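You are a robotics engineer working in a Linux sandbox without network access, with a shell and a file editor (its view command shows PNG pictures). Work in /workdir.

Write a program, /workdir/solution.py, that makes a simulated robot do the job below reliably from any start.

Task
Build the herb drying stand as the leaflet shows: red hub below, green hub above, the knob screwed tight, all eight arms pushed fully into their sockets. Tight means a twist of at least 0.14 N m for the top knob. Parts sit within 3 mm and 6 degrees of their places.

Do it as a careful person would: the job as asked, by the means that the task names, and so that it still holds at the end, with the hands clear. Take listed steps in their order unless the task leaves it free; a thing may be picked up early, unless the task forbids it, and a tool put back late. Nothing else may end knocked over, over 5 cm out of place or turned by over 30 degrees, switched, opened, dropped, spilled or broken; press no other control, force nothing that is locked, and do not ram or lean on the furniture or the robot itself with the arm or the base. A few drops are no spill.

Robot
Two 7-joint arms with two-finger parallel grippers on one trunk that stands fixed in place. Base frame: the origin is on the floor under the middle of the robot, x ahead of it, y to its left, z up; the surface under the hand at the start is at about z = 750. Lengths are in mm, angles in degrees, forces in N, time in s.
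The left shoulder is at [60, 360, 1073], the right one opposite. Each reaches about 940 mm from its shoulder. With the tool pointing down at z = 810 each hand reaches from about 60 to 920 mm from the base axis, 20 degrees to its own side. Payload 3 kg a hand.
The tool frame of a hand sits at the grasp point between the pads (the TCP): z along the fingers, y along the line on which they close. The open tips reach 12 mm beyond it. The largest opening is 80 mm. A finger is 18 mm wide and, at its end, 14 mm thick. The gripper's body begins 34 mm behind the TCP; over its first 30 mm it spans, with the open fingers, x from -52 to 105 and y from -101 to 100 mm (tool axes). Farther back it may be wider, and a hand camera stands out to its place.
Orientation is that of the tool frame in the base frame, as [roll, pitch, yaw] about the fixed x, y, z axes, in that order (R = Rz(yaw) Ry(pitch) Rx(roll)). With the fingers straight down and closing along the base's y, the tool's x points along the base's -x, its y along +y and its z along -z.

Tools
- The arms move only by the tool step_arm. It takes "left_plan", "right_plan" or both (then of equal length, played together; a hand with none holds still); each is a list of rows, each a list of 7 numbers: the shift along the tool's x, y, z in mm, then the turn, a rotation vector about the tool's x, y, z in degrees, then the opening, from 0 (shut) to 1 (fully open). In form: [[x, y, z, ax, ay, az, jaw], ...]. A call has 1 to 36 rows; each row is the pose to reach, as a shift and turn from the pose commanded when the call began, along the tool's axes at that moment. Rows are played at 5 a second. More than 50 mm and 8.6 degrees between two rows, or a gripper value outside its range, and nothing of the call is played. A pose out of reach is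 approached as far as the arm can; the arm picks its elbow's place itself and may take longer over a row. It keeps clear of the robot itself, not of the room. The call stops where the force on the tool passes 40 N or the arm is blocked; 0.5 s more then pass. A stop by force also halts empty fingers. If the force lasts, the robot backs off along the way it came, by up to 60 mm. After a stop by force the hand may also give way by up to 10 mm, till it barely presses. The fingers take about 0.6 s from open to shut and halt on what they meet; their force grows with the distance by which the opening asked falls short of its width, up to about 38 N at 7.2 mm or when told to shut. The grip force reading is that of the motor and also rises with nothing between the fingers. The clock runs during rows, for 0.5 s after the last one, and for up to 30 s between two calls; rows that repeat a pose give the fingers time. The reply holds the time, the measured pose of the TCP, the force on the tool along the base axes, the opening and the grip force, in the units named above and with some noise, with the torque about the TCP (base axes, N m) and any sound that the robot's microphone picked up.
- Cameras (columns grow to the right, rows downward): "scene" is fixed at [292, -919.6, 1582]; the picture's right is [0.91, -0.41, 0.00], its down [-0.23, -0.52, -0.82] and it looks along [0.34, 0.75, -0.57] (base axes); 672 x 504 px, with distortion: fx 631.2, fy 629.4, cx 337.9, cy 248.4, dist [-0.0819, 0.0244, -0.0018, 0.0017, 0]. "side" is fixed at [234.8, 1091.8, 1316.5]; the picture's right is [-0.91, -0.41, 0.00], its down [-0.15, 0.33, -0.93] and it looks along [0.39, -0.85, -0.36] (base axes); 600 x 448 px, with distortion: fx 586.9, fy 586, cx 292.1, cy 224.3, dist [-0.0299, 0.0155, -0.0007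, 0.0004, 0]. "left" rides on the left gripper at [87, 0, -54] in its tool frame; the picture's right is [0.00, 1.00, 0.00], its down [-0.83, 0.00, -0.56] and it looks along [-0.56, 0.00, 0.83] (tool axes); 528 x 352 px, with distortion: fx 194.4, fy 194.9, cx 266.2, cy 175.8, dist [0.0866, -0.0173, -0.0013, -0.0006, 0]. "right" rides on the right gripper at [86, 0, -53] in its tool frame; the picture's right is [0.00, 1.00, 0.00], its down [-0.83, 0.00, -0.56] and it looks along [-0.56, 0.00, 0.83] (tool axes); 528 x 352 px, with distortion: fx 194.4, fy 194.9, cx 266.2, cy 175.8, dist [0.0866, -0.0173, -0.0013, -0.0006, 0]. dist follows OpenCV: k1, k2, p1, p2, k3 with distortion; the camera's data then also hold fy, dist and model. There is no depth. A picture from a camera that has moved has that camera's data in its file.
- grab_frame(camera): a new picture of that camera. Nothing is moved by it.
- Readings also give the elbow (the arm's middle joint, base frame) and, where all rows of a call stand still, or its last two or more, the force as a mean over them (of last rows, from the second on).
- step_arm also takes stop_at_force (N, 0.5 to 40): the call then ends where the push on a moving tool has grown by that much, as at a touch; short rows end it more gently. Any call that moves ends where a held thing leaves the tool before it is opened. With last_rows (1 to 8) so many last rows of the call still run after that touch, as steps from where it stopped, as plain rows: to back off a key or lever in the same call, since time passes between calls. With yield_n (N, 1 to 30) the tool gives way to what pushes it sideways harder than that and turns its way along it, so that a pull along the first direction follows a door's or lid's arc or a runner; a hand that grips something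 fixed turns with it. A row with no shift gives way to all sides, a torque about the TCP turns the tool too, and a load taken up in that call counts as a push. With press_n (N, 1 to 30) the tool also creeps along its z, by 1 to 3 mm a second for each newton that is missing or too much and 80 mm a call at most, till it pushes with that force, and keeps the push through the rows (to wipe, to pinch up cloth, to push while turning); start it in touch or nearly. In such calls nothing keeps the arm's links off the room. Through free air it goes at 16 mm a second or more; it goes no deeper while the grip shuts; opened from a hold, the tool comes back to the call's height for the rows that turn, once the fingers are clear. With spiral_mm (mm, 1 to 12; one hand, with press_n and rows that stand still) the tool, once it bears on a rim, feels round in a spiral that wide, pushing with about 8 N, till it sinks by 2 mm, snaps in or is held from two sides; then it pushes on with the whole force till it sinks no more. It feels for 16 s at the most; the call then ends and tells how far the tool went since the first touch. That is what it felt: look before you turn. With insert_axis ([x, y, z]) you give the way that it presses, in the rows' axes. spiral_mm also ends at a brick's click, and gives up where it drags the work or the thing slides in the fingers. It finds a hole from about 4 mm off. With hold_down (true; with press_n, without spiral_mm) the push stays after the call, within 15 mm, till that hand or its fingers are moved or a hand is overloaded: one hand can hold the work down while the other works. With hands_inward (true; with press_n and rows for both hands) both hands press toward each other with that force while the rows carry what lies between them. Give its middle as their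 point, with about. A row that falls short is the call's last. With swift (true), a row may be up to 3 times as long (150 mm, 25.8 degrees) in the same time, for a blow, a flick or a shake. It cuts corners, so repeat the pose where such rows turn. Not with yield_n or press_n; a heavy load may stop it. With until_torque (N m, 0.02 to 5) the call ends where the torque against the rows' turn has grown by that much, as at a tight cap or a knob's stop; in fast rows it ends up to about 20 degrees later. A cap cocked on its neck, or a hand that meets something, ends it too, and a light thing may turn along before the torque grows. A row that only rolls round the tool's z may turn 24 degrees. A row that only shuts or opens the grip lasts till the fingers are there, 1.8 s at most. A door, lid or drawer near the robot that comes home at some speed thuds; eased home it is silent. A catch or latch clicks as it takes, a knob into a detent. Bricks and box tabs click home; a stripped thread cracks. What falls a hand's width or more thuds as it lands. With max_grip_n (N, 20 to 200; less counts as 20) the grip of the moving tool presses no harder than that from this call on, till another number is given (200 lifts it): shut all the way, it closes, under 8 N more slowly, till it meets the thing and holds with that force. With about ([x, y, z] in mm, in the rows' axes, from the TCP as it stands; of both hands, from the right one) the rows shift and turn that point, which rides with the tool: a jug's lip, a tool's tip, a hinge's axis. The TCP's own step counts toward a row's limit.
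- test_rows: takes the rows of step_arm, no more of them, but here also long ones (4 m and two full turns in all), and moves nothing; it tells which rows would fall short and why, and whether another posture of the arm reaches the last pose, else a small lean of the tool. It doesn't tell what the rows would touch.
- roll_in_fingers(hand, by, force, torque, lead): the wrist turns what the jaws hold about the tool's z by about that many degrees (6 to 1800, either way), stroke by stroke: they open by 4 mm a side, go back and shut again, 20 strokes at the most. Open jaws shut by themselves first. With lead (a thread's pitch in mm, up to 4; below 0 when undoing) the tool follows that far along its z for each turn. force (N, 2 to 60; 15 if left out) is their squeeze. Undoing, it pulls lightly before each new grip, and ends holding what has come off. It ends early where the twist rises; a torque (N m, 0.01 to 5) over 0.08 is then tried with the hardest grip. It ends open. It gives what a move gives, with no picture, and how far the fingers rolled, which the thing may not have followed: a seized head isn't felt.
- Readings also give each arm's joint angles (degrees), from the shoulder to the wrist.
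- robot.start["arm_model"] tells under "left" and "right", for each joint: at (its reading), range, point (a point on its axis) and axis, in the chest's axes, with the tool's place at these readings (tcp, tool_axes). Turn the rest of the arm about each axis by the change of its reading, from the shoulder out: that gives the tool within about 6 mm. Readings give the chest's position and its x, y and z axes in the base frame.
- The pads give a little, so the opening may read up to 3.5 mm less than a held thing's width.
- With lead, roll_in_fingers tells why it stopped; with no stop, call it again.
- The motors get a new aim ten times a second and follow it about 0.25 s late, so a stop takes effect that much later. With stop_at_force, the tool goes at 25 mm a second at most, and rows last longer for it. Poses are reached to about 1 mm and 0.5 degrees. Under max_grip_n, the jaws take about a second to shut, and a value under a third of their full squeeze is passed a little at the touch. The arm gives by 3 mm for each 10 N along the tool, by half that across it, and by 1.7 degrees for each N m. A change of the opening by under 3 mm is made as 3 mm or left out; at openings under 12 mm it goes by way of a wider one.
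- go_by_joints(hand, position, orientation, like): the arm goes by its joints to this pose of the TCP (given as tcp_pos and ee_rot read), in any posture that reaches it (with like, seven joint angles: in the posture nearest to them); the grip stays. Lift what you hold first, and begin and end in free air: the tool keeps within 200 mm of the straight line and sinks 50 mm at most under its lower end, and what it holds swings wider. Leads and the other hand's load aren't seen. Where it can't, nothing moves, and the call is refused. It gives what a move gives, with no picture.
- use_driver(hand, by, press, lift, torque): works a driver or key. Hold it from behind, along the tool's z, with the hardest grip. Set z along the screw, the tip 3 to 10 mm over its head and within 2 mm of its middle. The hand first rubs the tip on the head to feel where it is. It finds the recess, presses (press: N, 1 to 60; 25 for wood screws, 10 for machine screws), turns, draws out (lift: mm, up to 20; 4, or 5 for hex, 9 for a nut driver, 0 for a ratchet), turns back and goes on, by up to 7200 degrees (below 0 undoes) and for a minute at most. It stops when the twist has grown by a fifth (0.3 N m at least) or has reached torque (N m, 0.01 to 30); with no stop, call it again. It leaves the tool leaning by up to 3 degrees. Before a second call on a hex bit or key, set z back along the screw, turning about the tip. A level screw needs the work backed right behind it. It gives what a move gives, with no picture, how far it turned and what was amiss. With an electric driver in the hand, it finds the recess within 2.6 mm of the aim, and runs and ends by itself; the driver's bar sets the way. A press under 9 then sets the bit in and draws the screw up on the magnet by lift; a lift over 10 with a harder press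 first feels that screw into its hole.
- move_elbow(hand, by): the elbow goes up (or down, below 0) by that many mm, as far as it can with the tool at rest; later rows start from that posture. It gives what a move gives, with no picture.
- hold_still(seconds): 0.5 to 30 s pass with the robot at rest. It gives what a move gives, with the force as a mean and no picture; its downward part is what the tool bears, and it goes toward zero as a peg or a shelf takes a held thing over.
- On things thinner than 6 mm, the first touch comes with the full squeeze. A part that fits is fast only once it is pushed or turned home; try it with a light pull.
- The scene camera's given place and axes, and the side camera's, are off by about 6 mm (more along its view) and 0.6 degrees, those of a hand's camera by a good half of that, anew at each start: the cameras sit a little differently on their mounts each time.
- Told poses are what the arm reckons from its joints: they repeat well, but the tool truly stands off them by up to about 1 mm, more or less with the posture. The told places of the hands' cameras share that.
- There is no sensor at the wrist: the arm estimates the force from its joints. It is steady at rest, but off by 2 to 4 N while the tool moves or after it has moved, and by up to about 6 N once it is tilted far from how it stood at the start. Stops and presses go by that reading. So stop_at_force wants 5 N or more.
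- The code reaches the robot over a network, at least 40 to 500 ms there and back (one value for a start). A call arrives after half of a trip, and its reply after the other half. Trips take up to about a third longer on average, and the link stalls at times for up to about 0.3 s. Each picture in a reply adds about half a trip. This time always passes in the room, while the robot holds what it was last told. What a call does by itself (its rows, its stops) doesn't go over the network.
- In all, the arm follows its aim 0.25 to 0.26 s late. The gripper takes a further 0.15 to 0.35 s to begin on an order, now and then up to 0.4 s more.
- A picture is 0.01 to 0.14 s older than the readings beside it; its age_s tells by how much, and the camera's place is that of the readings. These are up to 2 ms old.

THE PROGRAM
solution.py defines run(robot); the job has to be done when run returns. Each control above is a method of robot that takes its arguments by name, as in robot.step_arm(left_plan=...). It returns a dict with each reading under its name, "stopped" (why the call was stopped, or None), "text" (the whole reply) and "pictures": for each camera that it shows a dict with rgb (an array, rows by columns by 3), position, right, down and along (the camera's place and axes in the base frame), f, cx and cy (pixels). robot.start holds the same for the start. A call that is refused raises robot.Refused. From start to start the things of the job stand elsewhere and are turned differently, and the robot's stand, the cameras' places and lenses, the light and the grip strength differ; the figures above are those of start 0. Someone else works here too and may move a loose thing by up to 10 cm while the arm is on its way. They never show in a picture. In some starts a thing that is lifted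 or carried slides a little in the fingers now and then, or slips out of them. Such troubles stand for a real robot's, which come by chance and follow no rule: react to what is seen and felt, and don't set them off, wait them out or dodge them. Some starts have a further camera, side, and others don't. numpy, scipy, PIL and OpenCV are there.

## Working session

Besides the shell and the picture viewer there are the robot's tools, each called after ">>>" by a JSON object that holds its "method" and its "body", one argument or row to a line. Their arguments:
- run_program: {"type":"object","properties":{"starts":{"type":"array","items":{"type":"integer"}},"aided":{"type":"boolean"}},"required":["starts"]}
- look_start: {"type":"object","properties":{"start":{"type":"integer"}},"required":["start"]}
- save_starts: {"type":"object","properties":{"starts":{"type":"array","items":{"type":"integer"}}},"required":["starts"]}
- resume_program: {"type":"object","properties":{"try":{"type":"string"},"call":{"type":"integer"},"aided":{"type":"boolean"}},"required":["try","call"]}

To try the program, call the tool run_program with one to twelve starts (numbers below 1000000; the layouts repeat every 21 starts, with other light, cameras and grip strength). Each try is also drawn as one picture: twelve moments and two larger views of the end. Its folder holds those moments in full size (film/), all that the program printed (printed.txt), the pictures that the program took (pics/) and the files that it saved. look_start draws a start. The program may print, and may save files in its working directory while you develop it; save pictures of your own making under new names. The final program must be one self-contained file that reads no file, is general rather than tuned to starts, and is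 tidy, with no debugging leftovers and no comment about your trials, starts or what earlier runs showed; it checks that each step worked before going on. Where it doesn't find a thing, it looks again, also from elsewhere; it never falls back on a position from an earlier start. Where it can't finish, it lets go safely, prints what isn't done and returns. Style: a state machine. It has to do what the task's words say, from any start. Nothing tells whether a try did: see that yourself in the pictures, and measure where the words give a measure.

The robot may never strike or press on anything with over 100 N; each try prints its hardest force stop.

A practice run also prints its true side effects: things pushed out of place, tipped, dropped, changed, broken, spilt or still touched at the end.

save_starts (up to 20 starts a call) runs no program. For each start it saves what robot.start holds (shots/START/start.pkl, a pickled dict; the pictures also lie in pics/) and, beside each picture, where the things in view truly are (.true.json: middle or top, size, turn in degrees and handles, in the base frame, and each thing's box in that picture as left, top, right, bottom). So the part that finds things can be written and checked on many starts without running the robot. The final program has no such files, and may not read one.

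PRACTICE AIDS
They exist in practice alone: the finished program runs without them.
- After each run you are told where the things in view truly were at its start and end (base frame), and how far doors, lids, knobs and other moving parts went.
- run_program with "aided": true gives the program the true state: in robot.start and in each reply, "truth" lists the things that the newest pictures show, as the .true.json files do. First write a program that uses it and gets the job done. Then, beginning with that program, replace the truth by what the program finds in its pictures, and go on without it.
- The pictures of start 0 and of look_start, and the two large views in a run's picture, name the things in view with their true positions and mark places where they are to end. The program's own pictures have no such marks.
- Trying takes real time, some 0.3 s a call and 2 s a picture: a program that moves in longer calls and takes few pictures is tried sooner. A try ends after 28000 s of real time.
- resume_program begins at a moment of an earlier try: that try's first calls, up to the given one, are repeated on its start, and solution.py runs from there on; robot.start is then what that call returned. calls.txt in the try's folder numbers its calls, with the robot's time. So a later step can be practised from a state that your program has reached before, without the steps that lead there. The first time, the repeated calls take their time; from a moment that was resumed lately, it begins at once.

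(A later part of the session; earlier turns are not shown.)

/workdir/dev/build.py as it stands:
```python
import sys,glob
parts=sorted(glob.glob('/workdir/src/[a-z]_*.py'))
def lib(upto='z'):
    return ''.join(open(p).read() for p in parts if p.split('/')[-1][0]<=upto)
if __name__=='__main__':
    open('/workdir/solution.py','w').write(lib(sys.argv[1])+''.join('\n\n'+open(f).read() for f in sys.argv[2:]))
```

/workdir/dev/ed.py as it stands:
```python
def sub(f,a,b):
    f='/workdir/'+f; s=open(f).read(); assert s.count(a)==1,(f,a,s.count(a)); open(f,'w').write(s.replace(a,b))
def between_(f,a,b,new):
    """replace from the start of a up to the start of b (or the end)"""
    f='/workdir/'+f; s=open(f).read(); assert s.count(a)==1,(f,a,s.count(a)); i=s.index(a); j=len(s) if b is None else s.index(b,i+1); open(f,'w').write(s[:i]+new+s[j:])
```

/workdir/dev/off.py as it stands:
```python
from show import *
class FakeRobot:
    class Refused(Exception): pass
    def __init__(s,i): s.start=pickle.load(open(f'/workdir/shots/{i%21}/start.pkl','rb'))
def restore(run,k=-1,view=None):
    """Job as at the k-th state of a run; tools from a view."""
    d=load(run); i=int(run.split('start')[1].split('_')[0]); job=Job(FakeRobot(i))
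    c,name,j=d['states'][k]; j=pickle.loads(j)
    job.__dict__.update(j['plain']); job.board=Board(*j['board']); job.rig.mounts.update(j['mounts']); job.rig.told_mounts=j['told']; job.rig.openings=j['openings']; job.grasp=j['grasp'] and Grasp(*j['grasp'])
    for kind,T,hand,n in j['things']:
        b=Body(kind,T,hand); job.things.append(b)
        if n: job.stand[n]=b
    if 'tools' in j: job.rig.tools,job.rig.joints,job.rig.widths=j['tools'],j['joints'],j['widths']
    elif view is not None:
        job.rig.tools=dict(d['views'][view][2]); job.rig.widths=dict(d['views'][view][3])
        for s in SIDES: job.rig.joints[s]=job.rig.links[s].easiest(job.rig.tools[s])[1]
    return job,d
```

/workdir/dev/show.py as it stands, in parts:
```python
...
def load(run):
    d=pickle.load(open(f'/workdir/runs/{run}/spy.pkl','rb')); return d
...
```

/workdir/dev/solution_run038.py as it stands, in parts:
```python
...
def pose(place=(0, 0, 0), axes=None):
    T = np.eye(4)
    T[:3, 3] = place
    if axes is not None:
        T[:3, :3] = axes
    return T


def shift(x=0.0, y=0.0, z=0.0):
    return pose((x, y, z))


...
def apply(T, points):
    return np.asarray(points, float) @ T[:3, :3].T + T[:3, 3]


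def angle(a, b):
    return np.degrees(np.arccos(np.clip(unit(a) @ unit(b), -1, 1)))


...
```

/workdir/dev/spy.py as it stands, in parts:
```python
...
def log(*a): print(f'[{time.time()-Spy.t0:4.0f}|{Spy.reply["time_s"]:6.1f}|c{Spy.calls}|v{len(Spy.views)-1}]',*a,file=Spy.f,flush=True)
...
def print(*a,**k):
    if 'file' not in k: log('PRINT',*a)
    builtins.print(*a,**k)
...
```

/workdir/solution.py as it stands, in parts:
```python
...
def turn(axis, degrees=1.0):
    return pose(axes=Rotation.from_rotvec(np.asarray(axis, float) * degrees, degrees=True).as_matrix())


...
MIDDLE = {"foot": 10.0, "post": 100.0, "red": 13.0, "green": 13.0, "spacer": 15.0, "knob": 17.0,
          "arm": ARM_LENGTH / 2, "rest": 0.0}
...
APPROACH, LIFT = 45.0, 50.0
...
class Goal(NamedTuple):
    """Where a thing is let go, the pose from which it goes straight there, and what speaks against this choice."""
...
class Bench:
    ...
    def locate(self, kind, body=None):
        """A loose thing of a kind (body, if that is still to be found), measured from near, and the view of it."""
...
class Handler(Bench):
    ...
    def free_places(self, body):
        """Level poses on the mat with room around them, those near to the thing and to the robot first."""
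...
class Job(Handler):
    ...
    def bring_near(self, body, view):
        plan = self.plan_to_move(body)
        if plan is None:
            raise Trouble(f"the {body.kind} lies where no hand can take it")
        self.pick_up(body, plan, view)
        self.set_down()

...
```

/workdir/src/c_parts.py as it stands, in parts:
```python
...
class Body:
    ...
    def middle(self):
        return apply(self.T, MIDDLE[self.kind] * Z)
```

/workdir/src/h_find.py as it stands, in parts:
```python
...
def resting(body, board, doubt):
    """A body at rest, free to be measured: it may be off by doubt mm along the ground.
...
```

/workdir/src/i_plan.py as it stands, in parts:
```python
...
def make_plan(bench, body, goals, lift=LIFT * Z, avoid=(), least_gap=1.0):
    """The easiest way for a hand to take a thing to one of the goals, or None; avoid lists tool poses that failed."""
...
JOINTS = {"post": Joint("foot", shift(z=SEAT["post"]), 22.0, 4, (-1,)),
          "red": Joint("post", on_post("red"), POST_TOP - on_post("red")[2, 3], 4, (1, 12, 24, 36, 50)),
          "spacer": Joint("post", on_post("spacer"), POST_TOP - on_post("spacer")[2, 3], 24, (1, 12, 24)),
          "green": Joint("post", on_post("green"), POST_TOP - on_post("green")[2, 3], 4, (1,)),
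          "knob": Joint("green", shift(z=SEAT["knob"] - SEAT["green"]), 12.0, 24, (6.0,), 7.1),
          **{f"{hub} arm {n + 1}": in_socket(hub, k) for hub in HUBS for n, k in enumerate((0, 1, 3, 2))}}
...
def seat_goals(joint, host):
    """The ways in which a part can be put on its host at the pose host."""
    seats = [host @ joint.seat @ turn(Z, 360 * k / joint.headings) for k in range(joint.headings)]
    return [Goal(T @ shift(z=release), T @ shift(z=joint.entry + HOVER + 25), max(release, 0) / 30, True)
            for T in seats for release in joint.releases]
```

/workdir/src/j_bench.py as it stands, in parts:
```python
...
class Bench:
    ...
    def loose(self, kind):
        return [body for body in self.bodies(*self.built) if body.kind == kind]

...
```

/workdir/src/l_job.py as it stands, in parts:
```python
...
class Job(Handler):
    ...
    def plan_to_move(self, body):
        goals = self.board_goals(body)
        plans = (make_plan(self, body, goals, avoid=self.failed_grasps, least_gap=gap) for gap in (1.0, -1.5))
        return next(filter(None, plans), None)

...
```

```bash
cd /workdir/dev; cat > t54.py <<'E'
from off import *
import time
K=pickle.load(open('/tmp/knobs.pkl','rb'))
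def show_(p):
    if p is None: return 'NONE'
    G=p.grasp.T; return f'{p.side} c{p.cost:.1f} w{p.grasp.width} firm{p.grasp.firm} lean{angle(-G[:3,2],Z):.0f} z{G[2,3]:.0f} tilt{angle(-(p.T@G)[:3,2],Z):.0f}/{angle(-(p.goal.T@G)[:3,2],Z):.0f} gc{p.goal.cost:.1f} goal {apply(p.goal.T,17*Z)} axis {p.goal.T[:3,2]}'
for (run,ids),T in list(K.items())[int(sys.argv[1])::2]:
    d=load(run); k=[i for i,(c,n,j) in enumerate(d['states']) if n=='fetch' and any(x[3]=='green' for x in pickle.loads(j)['things'])][0]
    job,d=restore(run,k); body=job.loose('knob')[0]; body.T=T; 
    m=body.middle; body.T=shift(z=job.board.top+15-m[2])@T; resting(body,job.board,1)
    goals=seat_goals(JOINTS['knob'],job.stand['green'].T); job.failed_grasps=[]
    print(run,ids,body.middle,body.T[:3,2])
    for n in range(3):
        t=time.time(); p=make_plan(job,body,goals); print('   join',show_(p),f'{time.time()-t:.0f}s',flush=True)
        if p: break
        t=time.time(); p=job.plan_to_move(body); print('   move',show_(p),f'{time.time()-t:.0f}s',flush=True)
        if not p: break
        body.T=p.goal.T; body.T=shift(z=job.board.top+14-body.middle[2])@body.T if body.T[2,2]<0.7 else pose((*body.T[:2,3],job.board.top))
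E
export OMP_NUM_THREADS=1; (timeout 500 python3 t54.py 0 > /tmp/o2.txt 2>&1 &) ; timeout 500 python3 t54.py 1 > /tmp/o1.txt 2>&1; sleep 20; cat /tmp/o1.txt /tmp/o2.txt
```

```text
043_start401 (90, 91, 92) [ 637.4  -424.94  774.  ] [ 0.64 -0.   -0.77]
   join NONE 0s
   move right c10.0 w27.9 firmFalse lean117 z14 tilt23/31 gc3.3 goal [ 635.62 -429.08  774.  ] axis [-1.    0.    0.07] 9s
   join right c6.8 w27.9 firmTrue lean51 z23 tilt35/51 gc0.2 goal [751.51 -52.05 997.2 ] axis [-0.  0.  1.] 1s
043_start402 (28, 93, 94) [ 702.33 -192.76  774.  ] [-0.02  0.64 -0.77]
   join NONE 0s
   move right c24.4 w27.9 firmFalse lean144 z12 tilt4/4 gc14.5 goal [ 633.62 -195.06  775.  ] axis [-0.64  0.   -0.77] 5s
   join NONE 0s
   move right c10.3 w27.9 firmFalse lean129 z13 tilt11/43 gc4.1 goal [ 633.62 -195.06  774.  ] axis [-0.5   0.86  0.07] 8s
   join right c5.9 w27.9 firmTrue lean48 z24 tilt38/48 gc0.2 goal [ 751.27 -101.24  996.87] axis [ 0. -0.  1.] 2s
043_start402 (163, 164) [633.56 -13.87 774.  ] [ 0.55  0.34 -0.77]
   join NONE 0s
   move left c16.1 w27.9 firmFalse lean144 z12 tilt4/58 gc8.1 goal [633.62 264.94 780.  ] axis [-0.   -1.    0.07] 176s
   join NONE 1s
   move left c9.6 w27.9 firmFalse lean66 z19 tilt20/20 gc3.3 goal [633.62 -15.06 774.  ] axis [-1.    0.    0.07] 7s
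   join left c6.1 w27.9 firmTrue lean51 z23 tilt35/51 gc0.2 goal [ 751.27 -101.24  996.87] axis [ 0. -0.  1.] 2s
043_start403 (30, 96, 97) [ 815.35 -180.14  774.  ] [-0.55 -0.33 -0.77]
   join NONE 0s
   move right c10.2 w27.9 firmFalse lean126 z13 tilt14/40 gc4.1 goal [ 633.61 -429.08  774.  ] axis [-1.    0.    0.07] 5s
   join right c6.8 w27.9 firmTrue lean51 z23 tilt35/51 gc0.2 goal [752.86 -49.88 997.08] axis [ 0.01 -0.    1.  ] 1s
043_start403 (133, 134) [ 618.3 -182.6  774. ] [0.53 0.84 0.15]
   join right c4.0 w27.9 firmTrue lean75 z18 tilt6/75 gc0.2 goal [752.86 -49.88 997.08] axis [ 0.01 -0.    1.  ] 1s
043_start401 (27, 28) [ 653.65 -418.73  774.  ] [ 0.56  0.32 -0.77]
   join NONE 0s
   move right c10.5 w27.9 firmFalse lean114 z15 tilt26/28 gc4.1 goal [ 635.62 -429.08  774.  ] axis [-0.5   0.86  0.07] 14s
   join right c5.9 w27.9 firmTrue lean51 z23 tilt35/51 gc0.2 goal [751.51 -52.05 997.2 ] axis [-0.  0.  1.] 1s
043_start400 (30, 96, 97) [ 751.09 -449.14  774.  ] [-0.   -0.64 -0.77]
   join NONE 0s
   move right c9.7 w27.9 firmFalse lean126 z13 tilt14/40 gc3.3 goal [ 637.23 -428.08  774.  ] axis [-1.   -0.01  0.07] 5s
   join right c6.8 w27.9 firmTrue lean51 z23 tilt35/51 gc0.2 goal [751.21 -50.67 997.84] axis [-0.01  0.    1.  ] 1s
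043_start402 (152, 153) [631.03 -18.97 774.  ] [ 0.34  0.54 -0.77]
   join NONE 0s
   move left c11.7 w27.9 firmFalse lean123 z14 tilt17/37 gc4.1 goal [633.62 -15.06 774.  ] axis [-0.5  -0.86  0.07] 37s
   join left c6.5 w27.9 firmTrue lean42 z24 tilt44/42 gc0.2 goal [ 751.27 -101.24  996.87] axis [ 0. -0.  1.] 2s
043_start402 (175, 176) [631.79 -13.63 774.  ] [ 0.52  0.38 -0.77]
   join NONE 0s
   move left c11.6 w27.9 firmFalse lean129 z13 tilt11/43 gc4.1 goal [633.62 -15.06 774.  ] axis [-0.5  -0.86  0.07] 17s
   join left c6.5 w27.9 firmTrue lean42 z24 tilt44/42 gc0.2 goal [ 751.27 -101.24  996.87] axis [ 0. -0.  1.] 2s
043_start403 (103, 104) [ 817.87 -175.66  774.  ] [-0.32 -0.56 -0.77]
   join NONE 0s
   move right c10.2 w27.9 firmFalse lean126 z13 tilt14/40 gc4.1 goal [ 633.61 -429.08  774.  ] axis [-1.    0.    0.07] 4s
   join right c6.8 w27.9 firmTrue lean51 z23 tilt35/51 gc0.2 goal [752.86 -49.88 997.08] axis [ 0.01 -0.    1.  ] 1s
043_start400 (103, 104) [ 637.17 -429.79  773.  ] [ 0.84 -0.54  0.07]
   join right c5.7 w27.9 firmTrue lean51 z23 tilt35/51 gc0.2 goal [751.21 -50.67 997.84] axis [-0.01  0.    1.  ] 1s
```

```bash
cd /workdir; cat > dev/tests3.py <<'E'
STOP_TROUBLES=8; STOP_TIME=2500
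_run=run
def run(robot):
    done=[]
    fe=Job.fetch
    def fetch(self):
        n='knob'
        if done: return fe(self)
        done.append(n)
        def goals(body):
            Ts=[pl@turn(Z,yaw)@shift(z=h)@turn(Y,-tl)@shift(z=-MIDDLE[n]) for pl in self.free_places(body)[:4] for yaw in range(0,360,30) for h in (24,34) for tl in (60,75)]
            return [Goal(T,shift(z=LIFT)@T,T[2,3]/20-38) for T in Ts]
        self.board_goals=goals
        try: self.bring_near(*self.locate(n))
        finally: del self.board_goals
        log('TEST tipped')
        return 'choose'
    Job.fetch=fetch
    def halt(self): raise Halt
    Job.inspect=halt
    ti=Job.tighten
    def tighten(self):
        ti(self); raise Halt
    Job.tighten=tighten
    _run(robot)
E
python3 dev/names.py | grep -v "unused local"; python3 dev/build.py z dev/spy.py dev/tests3.py; python3 -m py_compile solution.py
```

```text
unused {'in_socket'}
unknown self attrs {'THICKNESS', 'width'}
unused methods set()
long [(1151, 121), (1812, 121)]
2388 lines
```

>>> {"method": "run_program", "body": {
  "starts": [400,401,402,403]
}}

```text
start 400: the program ran to its end; ended at 1001 s after 348 calls; force stops 0; side effects: none; picture: runs/044_start400/film.png
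truly, at the start (base frame, mm): herb stand post middle [850.0, 191.0, 782.0], turned 160.0 degrees; hub spacer middle [645.0, -20.0, 774.0], turned -124.0 degrees; drying arm middle [770.0, 195.0, 773.0], turned 0.0 degrees; drying arm middle [724.0, 195.0, 773.0], turned 0.0 degrees; drying arm middle [678.0, 195.0, 773.0], turned 0.0 degrees; drying arm middle [632.0, 195.0, 773.0], turned 0.0 degrees; red hub middle [739.0, -167.0, 772.0], turned 87.0 degrees; drying arm middle [770.0, -295.0, 773.0], turned 0.0 degrees; drying arm middle [724.0, -295.0, 773.0], turned 0.0 degrees; drying arm middle [678.0, -295.0, 773.0], turned 0.0 degrees; drying arm middle [632.0, -295.0, 773.0], turned 0.0 degrees; green hub middle [901.0, -289.0, 769.0], turned 2.0 degrees; top knob middle [826.0, -144.0, 775.0], turned -149.0 degrees; herb stand work board middle [740.0, -50.0, 765.0], turned -90.0 degrees; herb stand foot middle [790.0, -50.0, 773.0], turned -90.0 degrees
truly, at the end (base frame, mm): herb stand post middle [753.0, -51.0, 876.0], turned -110.0 degrees; hub spacer middle [753.0, -50.0, 933.0], turned -114.0 degrees; drying arm middle [770.0, 195.0, 773.0], turned 0.0 degrees; drying arm middle [724.0, 195.0, 773.0], turned 0.0 degrees; drying arm middle [678.0, 195.0, 773.0], turned 0.0 degrees; drying arm middle [632.0, 195.0, 773.0], turned 0.0 degrees; red hub middle [753.0, -51.0, 905.0], turned 69.0 degrees; drying arm middle [770.0, -295.0, 773.0], turned 0.0 degrees; drying arm middle [724.0, -295.0, 773.0], turned 0.0 degrees; drying arm middle [678.0, -295.0, 773.0], turned 0.0 degrees; drying arm middle [632.0, -295.0, 773.0], turned 0.0 degrees; green hub middle [753.0, -51.0, 961.0], turned 69.0 degrees; top knob middle [753.0, -51.0, 990.0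], turned -132.0 degrees; herb stand foot middle [753.0, -51.0, 773.0], turned -111.0 degrees; herb stand work board middle [740.0, -50.0, 765.0], turned -90.0 degrees; herb stand leaflet middle [1076.0, -11.0, 883.0], turned -86.0 degrees
truly, parts that move: kitchen scale tare button slides from 0 (shut) to 2 (open) mm: -0 at the start, -0 to -0 on the way, -0 at the end
post: in place
red: in place
spacer: in place
green: in place
fetch: the right hand was held up lifting the knob: stopped in row 3 (right hand): the held thing left the tool; the commanded pose is now the measured one
knob: in place
knob: tight

start 401: the program ran to its end; ended at 993 s after 346 calls; force stops 0; side effects: none; picture: runs/044_start401/film.png
truly, at the start (base frame, mm): herb stand post middle [850.0, 191.0, 782.0], turned 160.0 degrees; hub spacer middle [624.0, 5.0, 774.0], turned -104.0 degrees; drying arm middle [770.0, 195.0, 773.0], turned 0.0 degrees; drying arm middle [724.0, 195.0, 773.0], turned 0.0 degrees; drying arm middle [678.0, 195.0, 773.0], turned 0.0 degrees; drying arm middle [632.0, 195.0, 773.0], turned 0.0 degrees; red hub middle [860.0, -181.0, 772.0], turned 141.0 degrees; drying arm middle [770.0, -295.0, 773.0], turned 0.0 degrees; drying arm middle [724.0, -295.0, 773.0], turned 0.0 degrees; drying arm middle [678.0, -295.0, 773.0], turned 0.0 degrees; drying arm middle [632.0, -295.0, 773.0], turned 0.0 degrees; green hub middle [870.0, -326.0, 772.0], turned 2.0 degrees; top knob middle [678.0, -87.0, 775.0], turned 136.0 degrees; herb stand work board middle [740.0, -50.0, 765.0], turned -90.0 degrees; herb stand foot middle [790.0, -50.0, 773.0], turned -90.0 degrees
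truly, at the end (base frame, mm): herb stand post middle [752.0, -51.0, 876.0], turned -110.0 degrees; hub spacer middle [752.0, -52.0, 933.0], turned -110.0 degrees; drying arm middle [770.0, 195.0, 773.0], turned 0.0 degrees; drying arm middle [724.0, 195.0, 773.0], turned 0.0 degrees; drying arm middle [678.0, 195.0, 773.0], turned 0.0 degrees; drying arm middle [632.0, 195.0, 773.0], turned 0.0 degrees; red hub middle [753.0, -51.0, 905.0], turned 160.0 degrees; drying arm middle [770.0, -295.0, 773.0], turned 0.0 degrees; drying arm middle [724.0, -295.0, 773.0], turned 0.0 degrees; drying arm middle [678.0, -295.0, 773.0], turned 0.0 degrees; drying arm middle [632.0, -295.0, 773.0], turned 0.0 degrees; green hub middle [752.0, -52.0, 961.0], turned 70.0 degrees; top knob middle [752.0, -51.0, 990.0], turned 112.0 degrees; herb stand foot middle [752.0, -52.0, 773.0], turned -110.0 degrees; herb stand work board middle [740.0, -50.0, 765.0], turned -90.0 degrees; herb stand leaflet middle [1085.0, -10.0, 883.0], turned -89.0 degrees
post: in place
red: in place
spacer: in place
green: in place
fetch: the knob had to be moved first
fetch: the knob had to be moved first
knob: in place
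knob: tight

start 402: the program ran to its end; ended at 976 s after 346 calls; force stops 0; side effects: none; picture: runs/044_start402/film.png
truly, at the start (base frame, mm): herb stand post middle [850.0, 141.0, 782.0], turned 158.0 degrees; hub spacer middle [612.0, -74.0, 774.0], turned 168.0 degrees; drying arm middle [770.0, 145.0, 773.0], turned 0.0 degrees; drying arm middle [724.0, 145.0, 773.0], turned 0.0 degrees; drying arm middle [678.0, 145.0, 773.0], turned 0.0 degrees; drying arm middle [632.0, 145.0, 773.0], turned 0.0 degrees; red hub middle [838.0, -250.0, 772.0], turned -45.0 degrees; drying arm middle [770.0, -345.0, 773.0], turned 0.0 degrees; drying arm middle [724.0, -345.0, 773.0], turned 0.0 degrees; drying arm middle [678.0, -345.0, 773.0], turned 0.0 degrees; drying arm middle [632.0, -345.0, 773.0], turned 0.0 degrees; green hub middle [884.0, -424.0, 772.0], turned -106.0 degrees; top knob middle [667.0, -154.0, 775.0], turned -166.0 degrees
truly, at the end (base frame, mm): herb stand post middle [751.0, -100.0, 876.0], turned -103.0 degrees; hub spacer middle [751.0, -100.0, 933.0], turned -175.0 degrees; drying arm middle [770.0, 145.0, 773.0], turned 0.0 degrees; drying arm middle [724.0, 145.0, 773.0], turned 0.0 degrees; drying arm middle [678.0, 145.0, 773.0], turned 0.0 degrees; drying arm middle [632.0, 145.0, 773.0], turned 0.0 degrees; red hub middle [752.0, -100.0, 905.0], turned -13.0 degrees; drying arm middle [770.0, -345.0, 773.0], turned 0.0 degrees; drying arm middle [724.0, -345.0, 773.0], turned 0.0 degrees; drying arm middle [678.0, -345.0, 773.0], turned 0.0 degrees; drying arm middle [632.0, -345.0, 773.0], turned 0.0 degrees; green hub middle [752.0, -101.0, 961.0], turned -103.0 degrees; top knob middle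 [751.0, -100.0, 990.0], turned -83.0 degrees; herb stand foot middle [752.0, -101.0, 773.0], turned -103.0 degrees; herb stand work board middle [740.0, -100.0, 765.0], turned -90.0 degrees; herb stand leaflet middle [1096.0, -115.0, 883.0], turned -92.0 degrees
post: in place
red: in place
spacer: in place
green: in place
fetch: the knob had to be moved first
put_in: row 1 steps farther than a row can; nothing moved
knob: in place
knob: tight

start 403: the program ran to its end; ended at 907 s after 347 calls; force stops 0; side effects: none; picture: runs/044_start403/film.png
truly, at the start (base frame, mm): herb stand post middle [850.0, 191.0, 782.0], turned 161.0 degrees; hub spacer middle [610.0, -2.0, 774.0], turned -74.0 degrees; drying arm middle [770.0, 195.0, 773.0], turned 0.0 degrees; drying arm middle [724.0, 195.0, 773.0], turned 0.0 degrees; drying arm middle [678.0, 195.0, 773.0], turned 0.0 degrees; drying arm middle [632.0, 195.0, 773.0], turned 0.0 degrees; red hub middle [900.0, -201.0, 769.0], turned -30.0 degrees; drying arm middle [770.0, -295.0, 773.0], turned 0.0 degrees; drying arm middle [724.0, -295.0, 773.0], turned 0.0 degrees; drying arm middle [678.0, -295.0, 773.0], turned 0.0 degrees; drying arm middle [632.0, -295.0, 773.0], turned 0.0 degrees; green hub middle [882.0, -345.0, 772.0], turned -83.0 degrees; top knob middle [733.0, -149.0, 775.0], turned 138.0 degrees; herb stand work board middle [740.0, -50.0, 765.0], turned -90.0 degrees; herb stand foot middle [790.0, -50.0, 773.0], turned -90.0 degrees
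truly, at the end (base frame, mm): herb stand post middle [752.0, -49.0, 876.0], turned -111.0 degrees; hub spacer middle [751.0, -50.0, 933.0], turned -65.0 degrees; drying arm middle [770.0, 195.0, 773.0], turned 0.0 degrees; drying arm middle [724.0, 195.0, 773.0], turned 0.0 degrees; drying arm middle [678.0, 195.0, 773.0], turned 0.0 degrees; drying arm middle [632.0, 195.0, 773.0], turned 0.0 degrees; red hub middle [752.0, -49.0, 905.0], turned -21.0 degrees; drying arm middle [770.0, -295.0, 773.0], turned 0.0 degrees; drying arm middle [724.0, -295.0, 773.0], turned 0.0 degrees; drying arm middle [678.0, -295.0, 773.0], turned 0.0 degrees; drying arm middle [632.0, -295.0, 773.0], turned 0.0 degrees; green hub middle [751.0, -50.0, 961.0], turned -21.0 degrees; top knob middle [752.0, -49.0, 990.0], turned 117.0 degrees; herb stand foot middle [752.0, -50.0, 773.0], turned -111.0 degrees; herb stand work board middle [740.0, -50.0, 765.0], turned -90.0 degrees; herb stand leaflet middle [1090.0, -32.0, 883.0], turned -83.0 degrees
post: in place
red: in place
spacer: in place
green: in place
fetch: the knob had to be moved first
knob: in place
knob: tight
```

```bash
cd /workdir; grep -n -B22 -A25 "row 1 steps" runs/044_start402/log.txt | cut -c1-230; cat src/f_rig.py
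```

```text
184-[ 882| 606.4|c257|v84]   measure knob [84] 0.86 [110] [ 0.19  0.26  0.12 -0.    0.03  0.08]
185-[ 903| 606.4|c257|v84]   located knob [ 633.36 -197.45  773.1 ] [-0.48  0.87  0.07]
186-[ 907| 606.4|c257|v84]   plan knob [ 633.36 -197.45  773.1 ] right c5.9 w27.9 lean48 z24 tilt38/48 gc0.2
187-[ 918| 630.9|c261|v85]   measure knob [84, 85] 0.85 [104 102] [ 0.73 -0.22  0.42  0.15  0.39 -0.  ]
188-[ 921| 636.5|c264|v85]   took 27.1 24.2
189-[ 924| 639.1|c266|v86]   measure knob [86] 0.87 [113] [-2.9   0.31  0.1   0.31 -4.22 -0.5 ]
190-[ 926| 639.1|c266|v86]   vantage left n6 far250 rise6 head75 lean78 2.4s
191-[ 938| 649.9|c271|v87]   measure knob [86, 87] 0.84 [106  69] [-2.39  0.16 -0.06  0.33 -3.02 -0.44]
192-[ 938| 649.9|c271|v87] == put_in knob
193-[ 949| 659.3|c277|v88]   measure knob [88] 0.78 [122] [-1.5   0.39  0.54 -0.63 -2.85  0.37]
194-[ 956| 659.3|c277|v88]   fit [88] green [0.83] [216] [-0.35  1.9   0.11  0.38  0.2  -0.28] knob [0.78] [122] [-0.02 -0.01  0.12 -0.08 -0.34  0.08]
195-[ 956| 659.3|c277|v88]   gauge doubt 0.91
196-[ 963| 668.0|c279|v89]   fit [89] green [0.89] [184] [-0.28  0.43 -0.24  0.1   0.01 -0.04] knob [0.81] [121] [ 0.23  0.2   0.07  0.09 -0.57 -0.24]
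197-[ 963| 668.0|c279|v89]   gauge doubt 0.884
198-[ 966| 668.0|c279|v89]   vantage left n6 far128 rise1 head101 lean67 3.5s
199-[ 976| 676.0|c282|v90]   measure knob [89, 90] 0.65 [109 114] [ 2.91 -0.32 -0.7   0.05  5.88  0.18]
200-[ 976| 676.0|c282|v90]   fit [89, 90] green [0.89, 0.71] [183 147] [-0.04  0.09 -0.16  0.12  0.01 -0.23] knob [0.71, 0.61] [116 114] [ 3.29 -0.47 -1.56  0.41  7.12 -0.04]
201-[ 976| 676.0|c282|v90]   gauge doubt 0.344
202-[ 981| 676.0|c282|v90]   vantage left n6 far217 rise1 head155 lean89 5.1s
203-[ 992| 685.9|c285|v91]   measure knob [89, 90, 91] 0.64 [117 124 114] [-0.22  0.6   0.86  0.81  3.05 -1.23]
204-[ 992| 685.9|c285|v91]   fit [89, 90, 91] green [0.89, 0.73, 0.8] [183 147 210] [-0.    0.26 -0.13  0.13 -0.06 -0.02] knob [0.72, 0.6, 0.65] [116 123 112] [ 0.17  0.34  0.46  0.41  2.34 -0.64]
205-[ 992| 685.9|c285|v91]   gauge doubt 0.314
206:[ 994| 685.9|c286|v91] PRINT put_in: row 1 steps farther than a row can; nothing moved
207-[ 994| 685.9|c286|v91] == recover knob
208-[1003| 696.6|c290|v91]   vantage left n6 far199 rise55 head93 lean71 2.5s
209-[1007| 702.4|c293|v92]   measure foot [92] 0.81 [672] [ 0.55 -0.71 -0.03 -0.44 -0.01  0.72]
210-[1007| 702.4|c293|v92]   measure post [92] 0.78 [524] [ 0.11 -0.86  0.02 -0.46 -0.06  0.21]
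211-[1008| 702.4|c293|v92]   measure foot [92] 1.00 [153] [-0.01 -0.18 -0.08 -0.49 -0.09  0.  ]
212-[1010| 702.4|c293|v92]   vantage left n6 far205 rise57 head174 lean37 2.1s
213-[1019| 712.9|c298|v93]   measure foot [92, 93] 0.83 [674 690] [-0.17  0.08 -0.06  0.32  0.3   0.21]
214-[1019| 712.9|c298|v93]   measure post [92, 93] 0.79 [518 535] [ 0.38 -0.54  0.   -0.23 -0.14  0.01]
215-[1019| 712.9|c298|v93]   measure foot [92, 93] 1.00 [154 155] [-0.11  0.05 -0.11 -0.19 -0.35  0.01]
216-[1021| 712.9|c298|v93]   vantage left n6 far207 rise52 head-126 lean67 1.3s
217-[1028| 719.5|c300|v94]   measure foot [92, 93, 94] 0.82 [672 691 582] [-0.12 -0.59  0.04 -0.05  0.04 -0.19]
218-[1028| 719.5|c300|v94]   measure post [92, 93, 94] 0.78 [518 535 478] [ 0.33 -0.36 -0.06 -0.14 -0.09  0.  ]
219-[1028| 719.5|c300|v94]   measure foot [92, 93, 94] 1.00 [154 156 106] [-0.06 -0.09 -0.09  0.07 -0.53 -0.01]
220-[1029| 719.5|c300|v94]   in joint green 0.84 0.2
221-[1029| 719.5|c300|v94] == put_in knob
222-[1039| 731.7|c306|v95]   measure knob [95] 0.85 [119] [-0.24  0.   -0.4  -0.09  1.07  0.11]
223-[1039| 731.7|c306|v95]   fit [95] green [0.92] [194] [-0.8  -0.56  0.3  -0.27  0.23 -0.78] knob [0.84] [119] [-0.1   0.27  0.62  0.43  0.54 -0.7 ]
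224-[1039| 731.7|c306|v95]   gauge doubt 0.872
225-[1041| 733.8|c308|v96]   fit [96] green [0.93] [177] [-0.52  0.05  0.34 -0.05  0.12 -0.08] knob [0.83] [119] [ 0.3   0.12  0.35  0.24  0.62 -0.37]
226-[1042| 733.8|c308|v96]   gauge doubt 0.676
227-[1046| 733.8|c308|v96]   vantage left n6 far206 rise13 head159 lean31 4.2s
228-[1053| 742.7|c311|v97]   fit [96, 97] green [0.93, 0.78] [177 163] [ 0.3   0.13  0.09  0.05 -0.07  0.13] knob [0.85, 0.85] [119  72] [-0.23  0.    0.5   0.11  1.01 -0.14]
229-[1053| 742.7|c311|v97]   gauge doubt 0.351
230-[1057| 742.7|c311|v97]   vantage left n6 far113 rise12 head162 lean53 4.1s
231-[1064| 749.4|c313|v98]   fit [96, 97, 98] green [0.92, 0.78, 0.79] [177 164 131] [-0.02  0.4  -0.03  0.17  0.04 -0.24] knob [0.85, 0.87, 0.78] [119  71  75] [-0.61  0.01  0.37  0.08 -0.24 -0.11]


# ----------------------------------------------------------------------------
# The robot: readings, rows and pictures
# ----------------------------------------------------------------------------

FULL_OPENING = 80.0
ROWS_PER_CALL = 20


def line(A, B, pace, swing=8.0):
    """Poses from A (left out) straight to B, at most pace mm and swing degrees apart."""
    step = between(A, B)
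    n = int(np.ceil(max(np.linalg.norm(step[:3]) / pace, np.linalg.norm(step[3:]) / swing, 1)))
    return [A @ nudge(step * k / n) for k in range(1, n + 1)]


class Rig:
    def __init__(self, robot):
        self.robot = robot
        self.links = {s: Linkage(s, robot.start["chest position"]) for s in SIDES}
        self.tools, self.widths, self.joints = {}, {}, {}
        self.read(robot.start)
        self.openings = dict(self.widths)
        self.told_mounts = {s: inverse(self.tools[s]) @ camera_pose(robot.start["pictures"][s]) for s in SIDES}
        self.mounts = dict(self.told_mounts)
        self.gains = {s: np.ones(3, np.float32) for s in SIDES}
        self.first_views = [self.view(robot.start, s) for s in SIDES]

    def read(self, reply):
        """Notes the readings of a reply; gives why the call was stopped, if it was."""
        for s in SIDES:
            axes = Rotation.from_euler("xyz", reply[s + "_ee_rot"], degrees=True).as_matrix()
            self.tools[s] = pose(reply[s + "_tcp_pos"], axes)
            self.widths[s] = float(reply[s + "_width"])
            self.joints[s] = np.array(reply[s + "_joint angles"], float)
        return reply.get("stopped")

    def jaw(self, side):
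        return float(np.clip(self.openings[side] / FULL_OPENING, 0, 1))

    def play(self, side, path, **options):
        """Takes a hand through a list of poses; tells why it was stopped, if it was."""
        for begin in range(0, len(path), ROWS_PER_CALL):
            start = self.tools[side] if begin == 0 else path[begin - 1]
            rows = [[*map(float, between(start, T)), self.jaw(side)] for T in path[begin:begin + ROWS_PER_CALL]]
            if stopped := self.read(self.robot.step_arm(**{side + "_plan": rows}, **options)):
                return stopped
        return None

    def go(self, side, T, pace, swing=8.0, **options):
        return self.play(side, line(self.tools[side], T, pace, swing), **options)

    def grip(self, side, opening):
        self.openings[side] = opening
        self.read(self.robot.step_arm(**{side + "_plan": [[0.0] * 6 + [self.jaw(side)]] * 2}))

    def swing_to(self, side, T, joints):
        angles = Rotation.from_matrix(T[:3, :3]).as_euler("xyz", degrees=True)
        return self.read(self.robot.go_by_joints(hand=side, position=T[:3, 3].tolist(), orientation=angles.tolist(),
                                                 like=joints.tolist()))

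    def roll(self, side, degrees, torque, lead):
        """Rolls what lies between the fingers; tells if the twist rose to that torque."""
        return "torque" in str(self.read(self.robot.roll_in_fingers(hand=side, by=degrees, torque=torque, lead=lead)))

    def view(self, reply, side):
        return View(reply["pictures"][side], side, dict(self.tools), dict(self.widths), self.mounts, self.gains)

    def look(self, side):
        return self.view(self.robot.grab_frame(camera=side), side)
```

```bash
cd /workdir; for s in 400 401 403; do echo == $s; sed -n '/green: in place/,$p' runs/044_start$s/log.txt | grep -E "TEST|located knob|PRINT|plan knob|took|height|gauge" | cut -c1-200; done
```

```text
== 400
[ 743| 530.9|c249|v80] PRINT green: in place
[ 841| 579.9|c258|v82]   located knob [ 649.41 -450.33  773.64] [ 0.4  -0.5  -0.77]
[ 841| 579.9|c258|v82]   plan knob [ 649.41 -450.33  773.64] NONE
[ 849| 579.9|c258|v82]   plan knob [ 649.41 -450.33  773.64] right c9.8 w27.9 lean114 z15 tilt26/28 gc3.3
[ 863| 612.5|c265|v83]   took 26.6 40.8
[ 865| 613.9|c266|v83] PRINT fetch: the right hand was held up lifting the knob: stopped in row 3 (right hand): the held thing left the tool; the commanded pose is now the measured one
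[ 998| 700.3|c296|v90]   located knob [ 630.74 -427.05  773.02] [0.92 0.39 0.07]
[ 999| 700.3|c296|v90]   plan knob [ 630.74 -427.05  773.02] right c5.6 w27.9 lean51 z23 tilt35/51 gc0.2
[1015| 741.0|c303|v91]   took 26.6 41.4
[1029| 749.8|c308|v93]   gauge doubt 1.133
[1035| 757.1|c310|v94]   gauge doubt 0.777
[1047| 766.0|c313|v95]   gauge doubt 0.271
[1058| 773.6|c316|v96]   gauge doubt 0.234
[1061| 775.8|c319|v98]   gauge doubt 0.205
[1065| 778.3|c322|v100]   height 6.7 told 7.3 F [0.5, -0.7, 1.6]
[1069| 781.4|c326|v102] PRINT knob: in place
[1275|1001.1|c348|v108] PRINT knob: tight
== 401
[ 725| 494.4|c224|v77] PRINT green: in place
[ 794| 511.9|c231|v78]   located knob [ 695.91 -145.56  773.56] [ 0.07  0.63 -0.77]
[ 794| 511.9|c231|v78]   plan knob [ 695.91 -145.56  773.56] NONE
[ 809| 511.9|c231|v78]   plan knob [ 695.91 -145.56  773.56] right c20.7 w27.9 lean144 z12 tilt4/4 gc14.5
[ 828| 553.9|c238|v79]   took 27.4 19.9
[ 851| 572.3|c246|v80] PRINT fetch: the knob had to be moved first
[ 910| 608.5|c259|v84]   located knob [ 637.45 -148.7   774.15] [-0.64 -0.05 -0.77]
[ 910| 608.5|c259|v84]   plan knob [ 637.45 -148.7   774.15] NONE
[ 919| 608.5|c259|v84]   plan knob [ 637.45 -148.7   774.15] right c10.3 w27.9 lean129 z13 tilt11/43 gc4.1
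[ 935| 642.1|c266|v85]   took 27.0 20.7
[ 954| 658.9|c273|v86] PRINT fetch: the knob had to be moved first
[1011| 700.4|c289|v90]   located knob [ 634.71 -145.36  773.1 ] [-0.53  0.85  0.07]
[1013| 700.4|c289|v90]   plan knob [ 634.71 -145.36  773.1 ] right c5.7 w27.9 lean51 z23 tilt35/51 gc0.2
[1026| 729.2|c297|v91]   took 27.0 19.6
[1054| 748.5|c308|v94]   gauge doubt 0.74
[1061| 757.2|c310|v95]   gauge doubt 0.623
[1072| 765.6|c313|v96]   gauge doubt 0.327
[1080| 772.2|c315|v97]   gauge doubt 0.284
[1085| 774.7|c318|v99]   gauge doubt 0.259
[1090| 778.2|c321|v101]   height 7.3 told 7.8 F [1.7, 1.7, 3.5]
[1096| 783.1|c325|v103] PRINT knob: in place
[1292| 993.0|c346|v109] PRINT knob: tight
== 403
[ 704| 506.7|c241|v81] PRINT green: in place
[ 731| 520.1|c246|v82]   located knob [ 654.52 -417.63  773.66] [ 0.55  0.32 -0.77]
[ 732| 520.1|c246|v82]   plan knob [ 654.52 -417.63  773.66] NONE
[ 760| 520.1|c246|v82]   plan knob [ 654.52 -417.63  773.66] right c10.5 w27.9 lean114 z15 tilt26/28 gc4.1
[ 777| 559.4|c253|v83]   took 26.9 30.7
[ 800| 576.3|c260|v84] PRINT fetch: the knob had to be moved first
[ 854| 605.3|c273|v88]   located knob [ 635.86 -427.08  773.13] [-0.53  0.85  0.07]
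[ 855| 605.3|c273|v88]   plan knob [ 635.86 -427.08  773.13] right c5.9 w27.9 lean51 z23 tilt35/51 gc0.2
[ 866| 631.2|c280|v89]   took 26.9 30.8
[ 900| 664.6|c308|v92]   gauge doubt 0.799
[ 902| 666.6|c310|v93]   gauge doubt 0.731
[ 918| 675.3|c313|v94]   gauge doubt 0.371
[ 928| 681.5|c315|v95]   gauge doubt 0.312
[ 932| 683.6|c318|v97]   gauge doubt 0.251
[ 936| 686.2|c321|v99]   height 7.0 told 7.3 F [-2.0, 3.2, 2.5]
[ 941| 689.6|c325|v101] PRINT knob: in place
[1129| 906.9|c347|v107] PRINT knob: tight
```

```bash
cd /workdir; awk 'length>120{print FILENAME": "FNR": "$0}' src/*
```

```text
src/h_find.py: 211:     """Other poses along the line of sight that look much the same: on or off the rests, upright, or tipped otherwise."""
src/k_skills.py: 172:         """Goals for laying a thing down on the mat; a small one had better stand, else lie with its top to the robot."""
```

```bash
cd /workdir; cat > /tmp/e1.py <<'E'
import sys; sys.path.insert(0,'/workdir/dev')
from ed import *
sub('src/h_find.py','''Other poses along the line of sight that look much the same: on or off the rests, upright, or tipped otherwise.''','''Other poses along the line of sight that look much the same: on or off the rests, upright or tipped.''')
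sub('src/k_skills.py','''a small one had better stand, else lie with its top to the robot.''','''a small one should stand, else lie with its top to the robot.''')
E
python3 /tmp/e1.py; python3 dev/names.py | grep -v "unused local"; python3 dev/build.py z; python3 -m py_compile solution.py; grep -n -i -E "spy|pickle|open\(|/workdir|debug|TODO|start [0-9]|trial|earlier run|truth" solution.py; head -40 solution.py; cp -r src src_bak_045; cp solution.py dev/solution_run045.py
```

```text
unused {'in_socket'}
unknown self attrs {'width', 'THICKNESS'}
unused methods set()
long []
2388 lines
"""Builds the herb drying stand in the leaflet's order: post, red hub, spacer, green hub, knob, then the eight arms.

Every part is known by its shape and colour. The hands' cameras find the parts, and measure their poses by fitting
those shapes to the edges in the pictures. One hand holds a part while the other one looks at the joint from the side.
The state machine is the class Job at the end.
"""

from collections import Counter
from contextlib import suppress
from functools import lru_cache
from itertools import product
from operator import itemgetter
from typing import NamedTuple

import cv2
import numpy as np
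from scipy.sparse.csgraph import dijkstra
from scipy.spatial import cKDTree
from scipy.spatial.distance import cdist
from scipy.spatial.transform import Rotation

X, Y, Z = np.eye(3)
first = itemgetter(0)
inverse = np.linalg.inv


# ----------------------------------------------------------------------------
# Poses: 4 x 4 matrices, lengths in mm, angles in degrees
# ----------------------------------------------------------------------------

def unit(v):
    v = np.asarray(v, float)
    return v / np.maximum(np.linalg.norm(v, axis=-1, keepdims=True), 1e-12)


def pose(place=(0, 0, 0), axes=None):
    T = np.eye(4)
    T[:3, 3] = place
    if axes is not None:
        T[:3, :3] = axes
```

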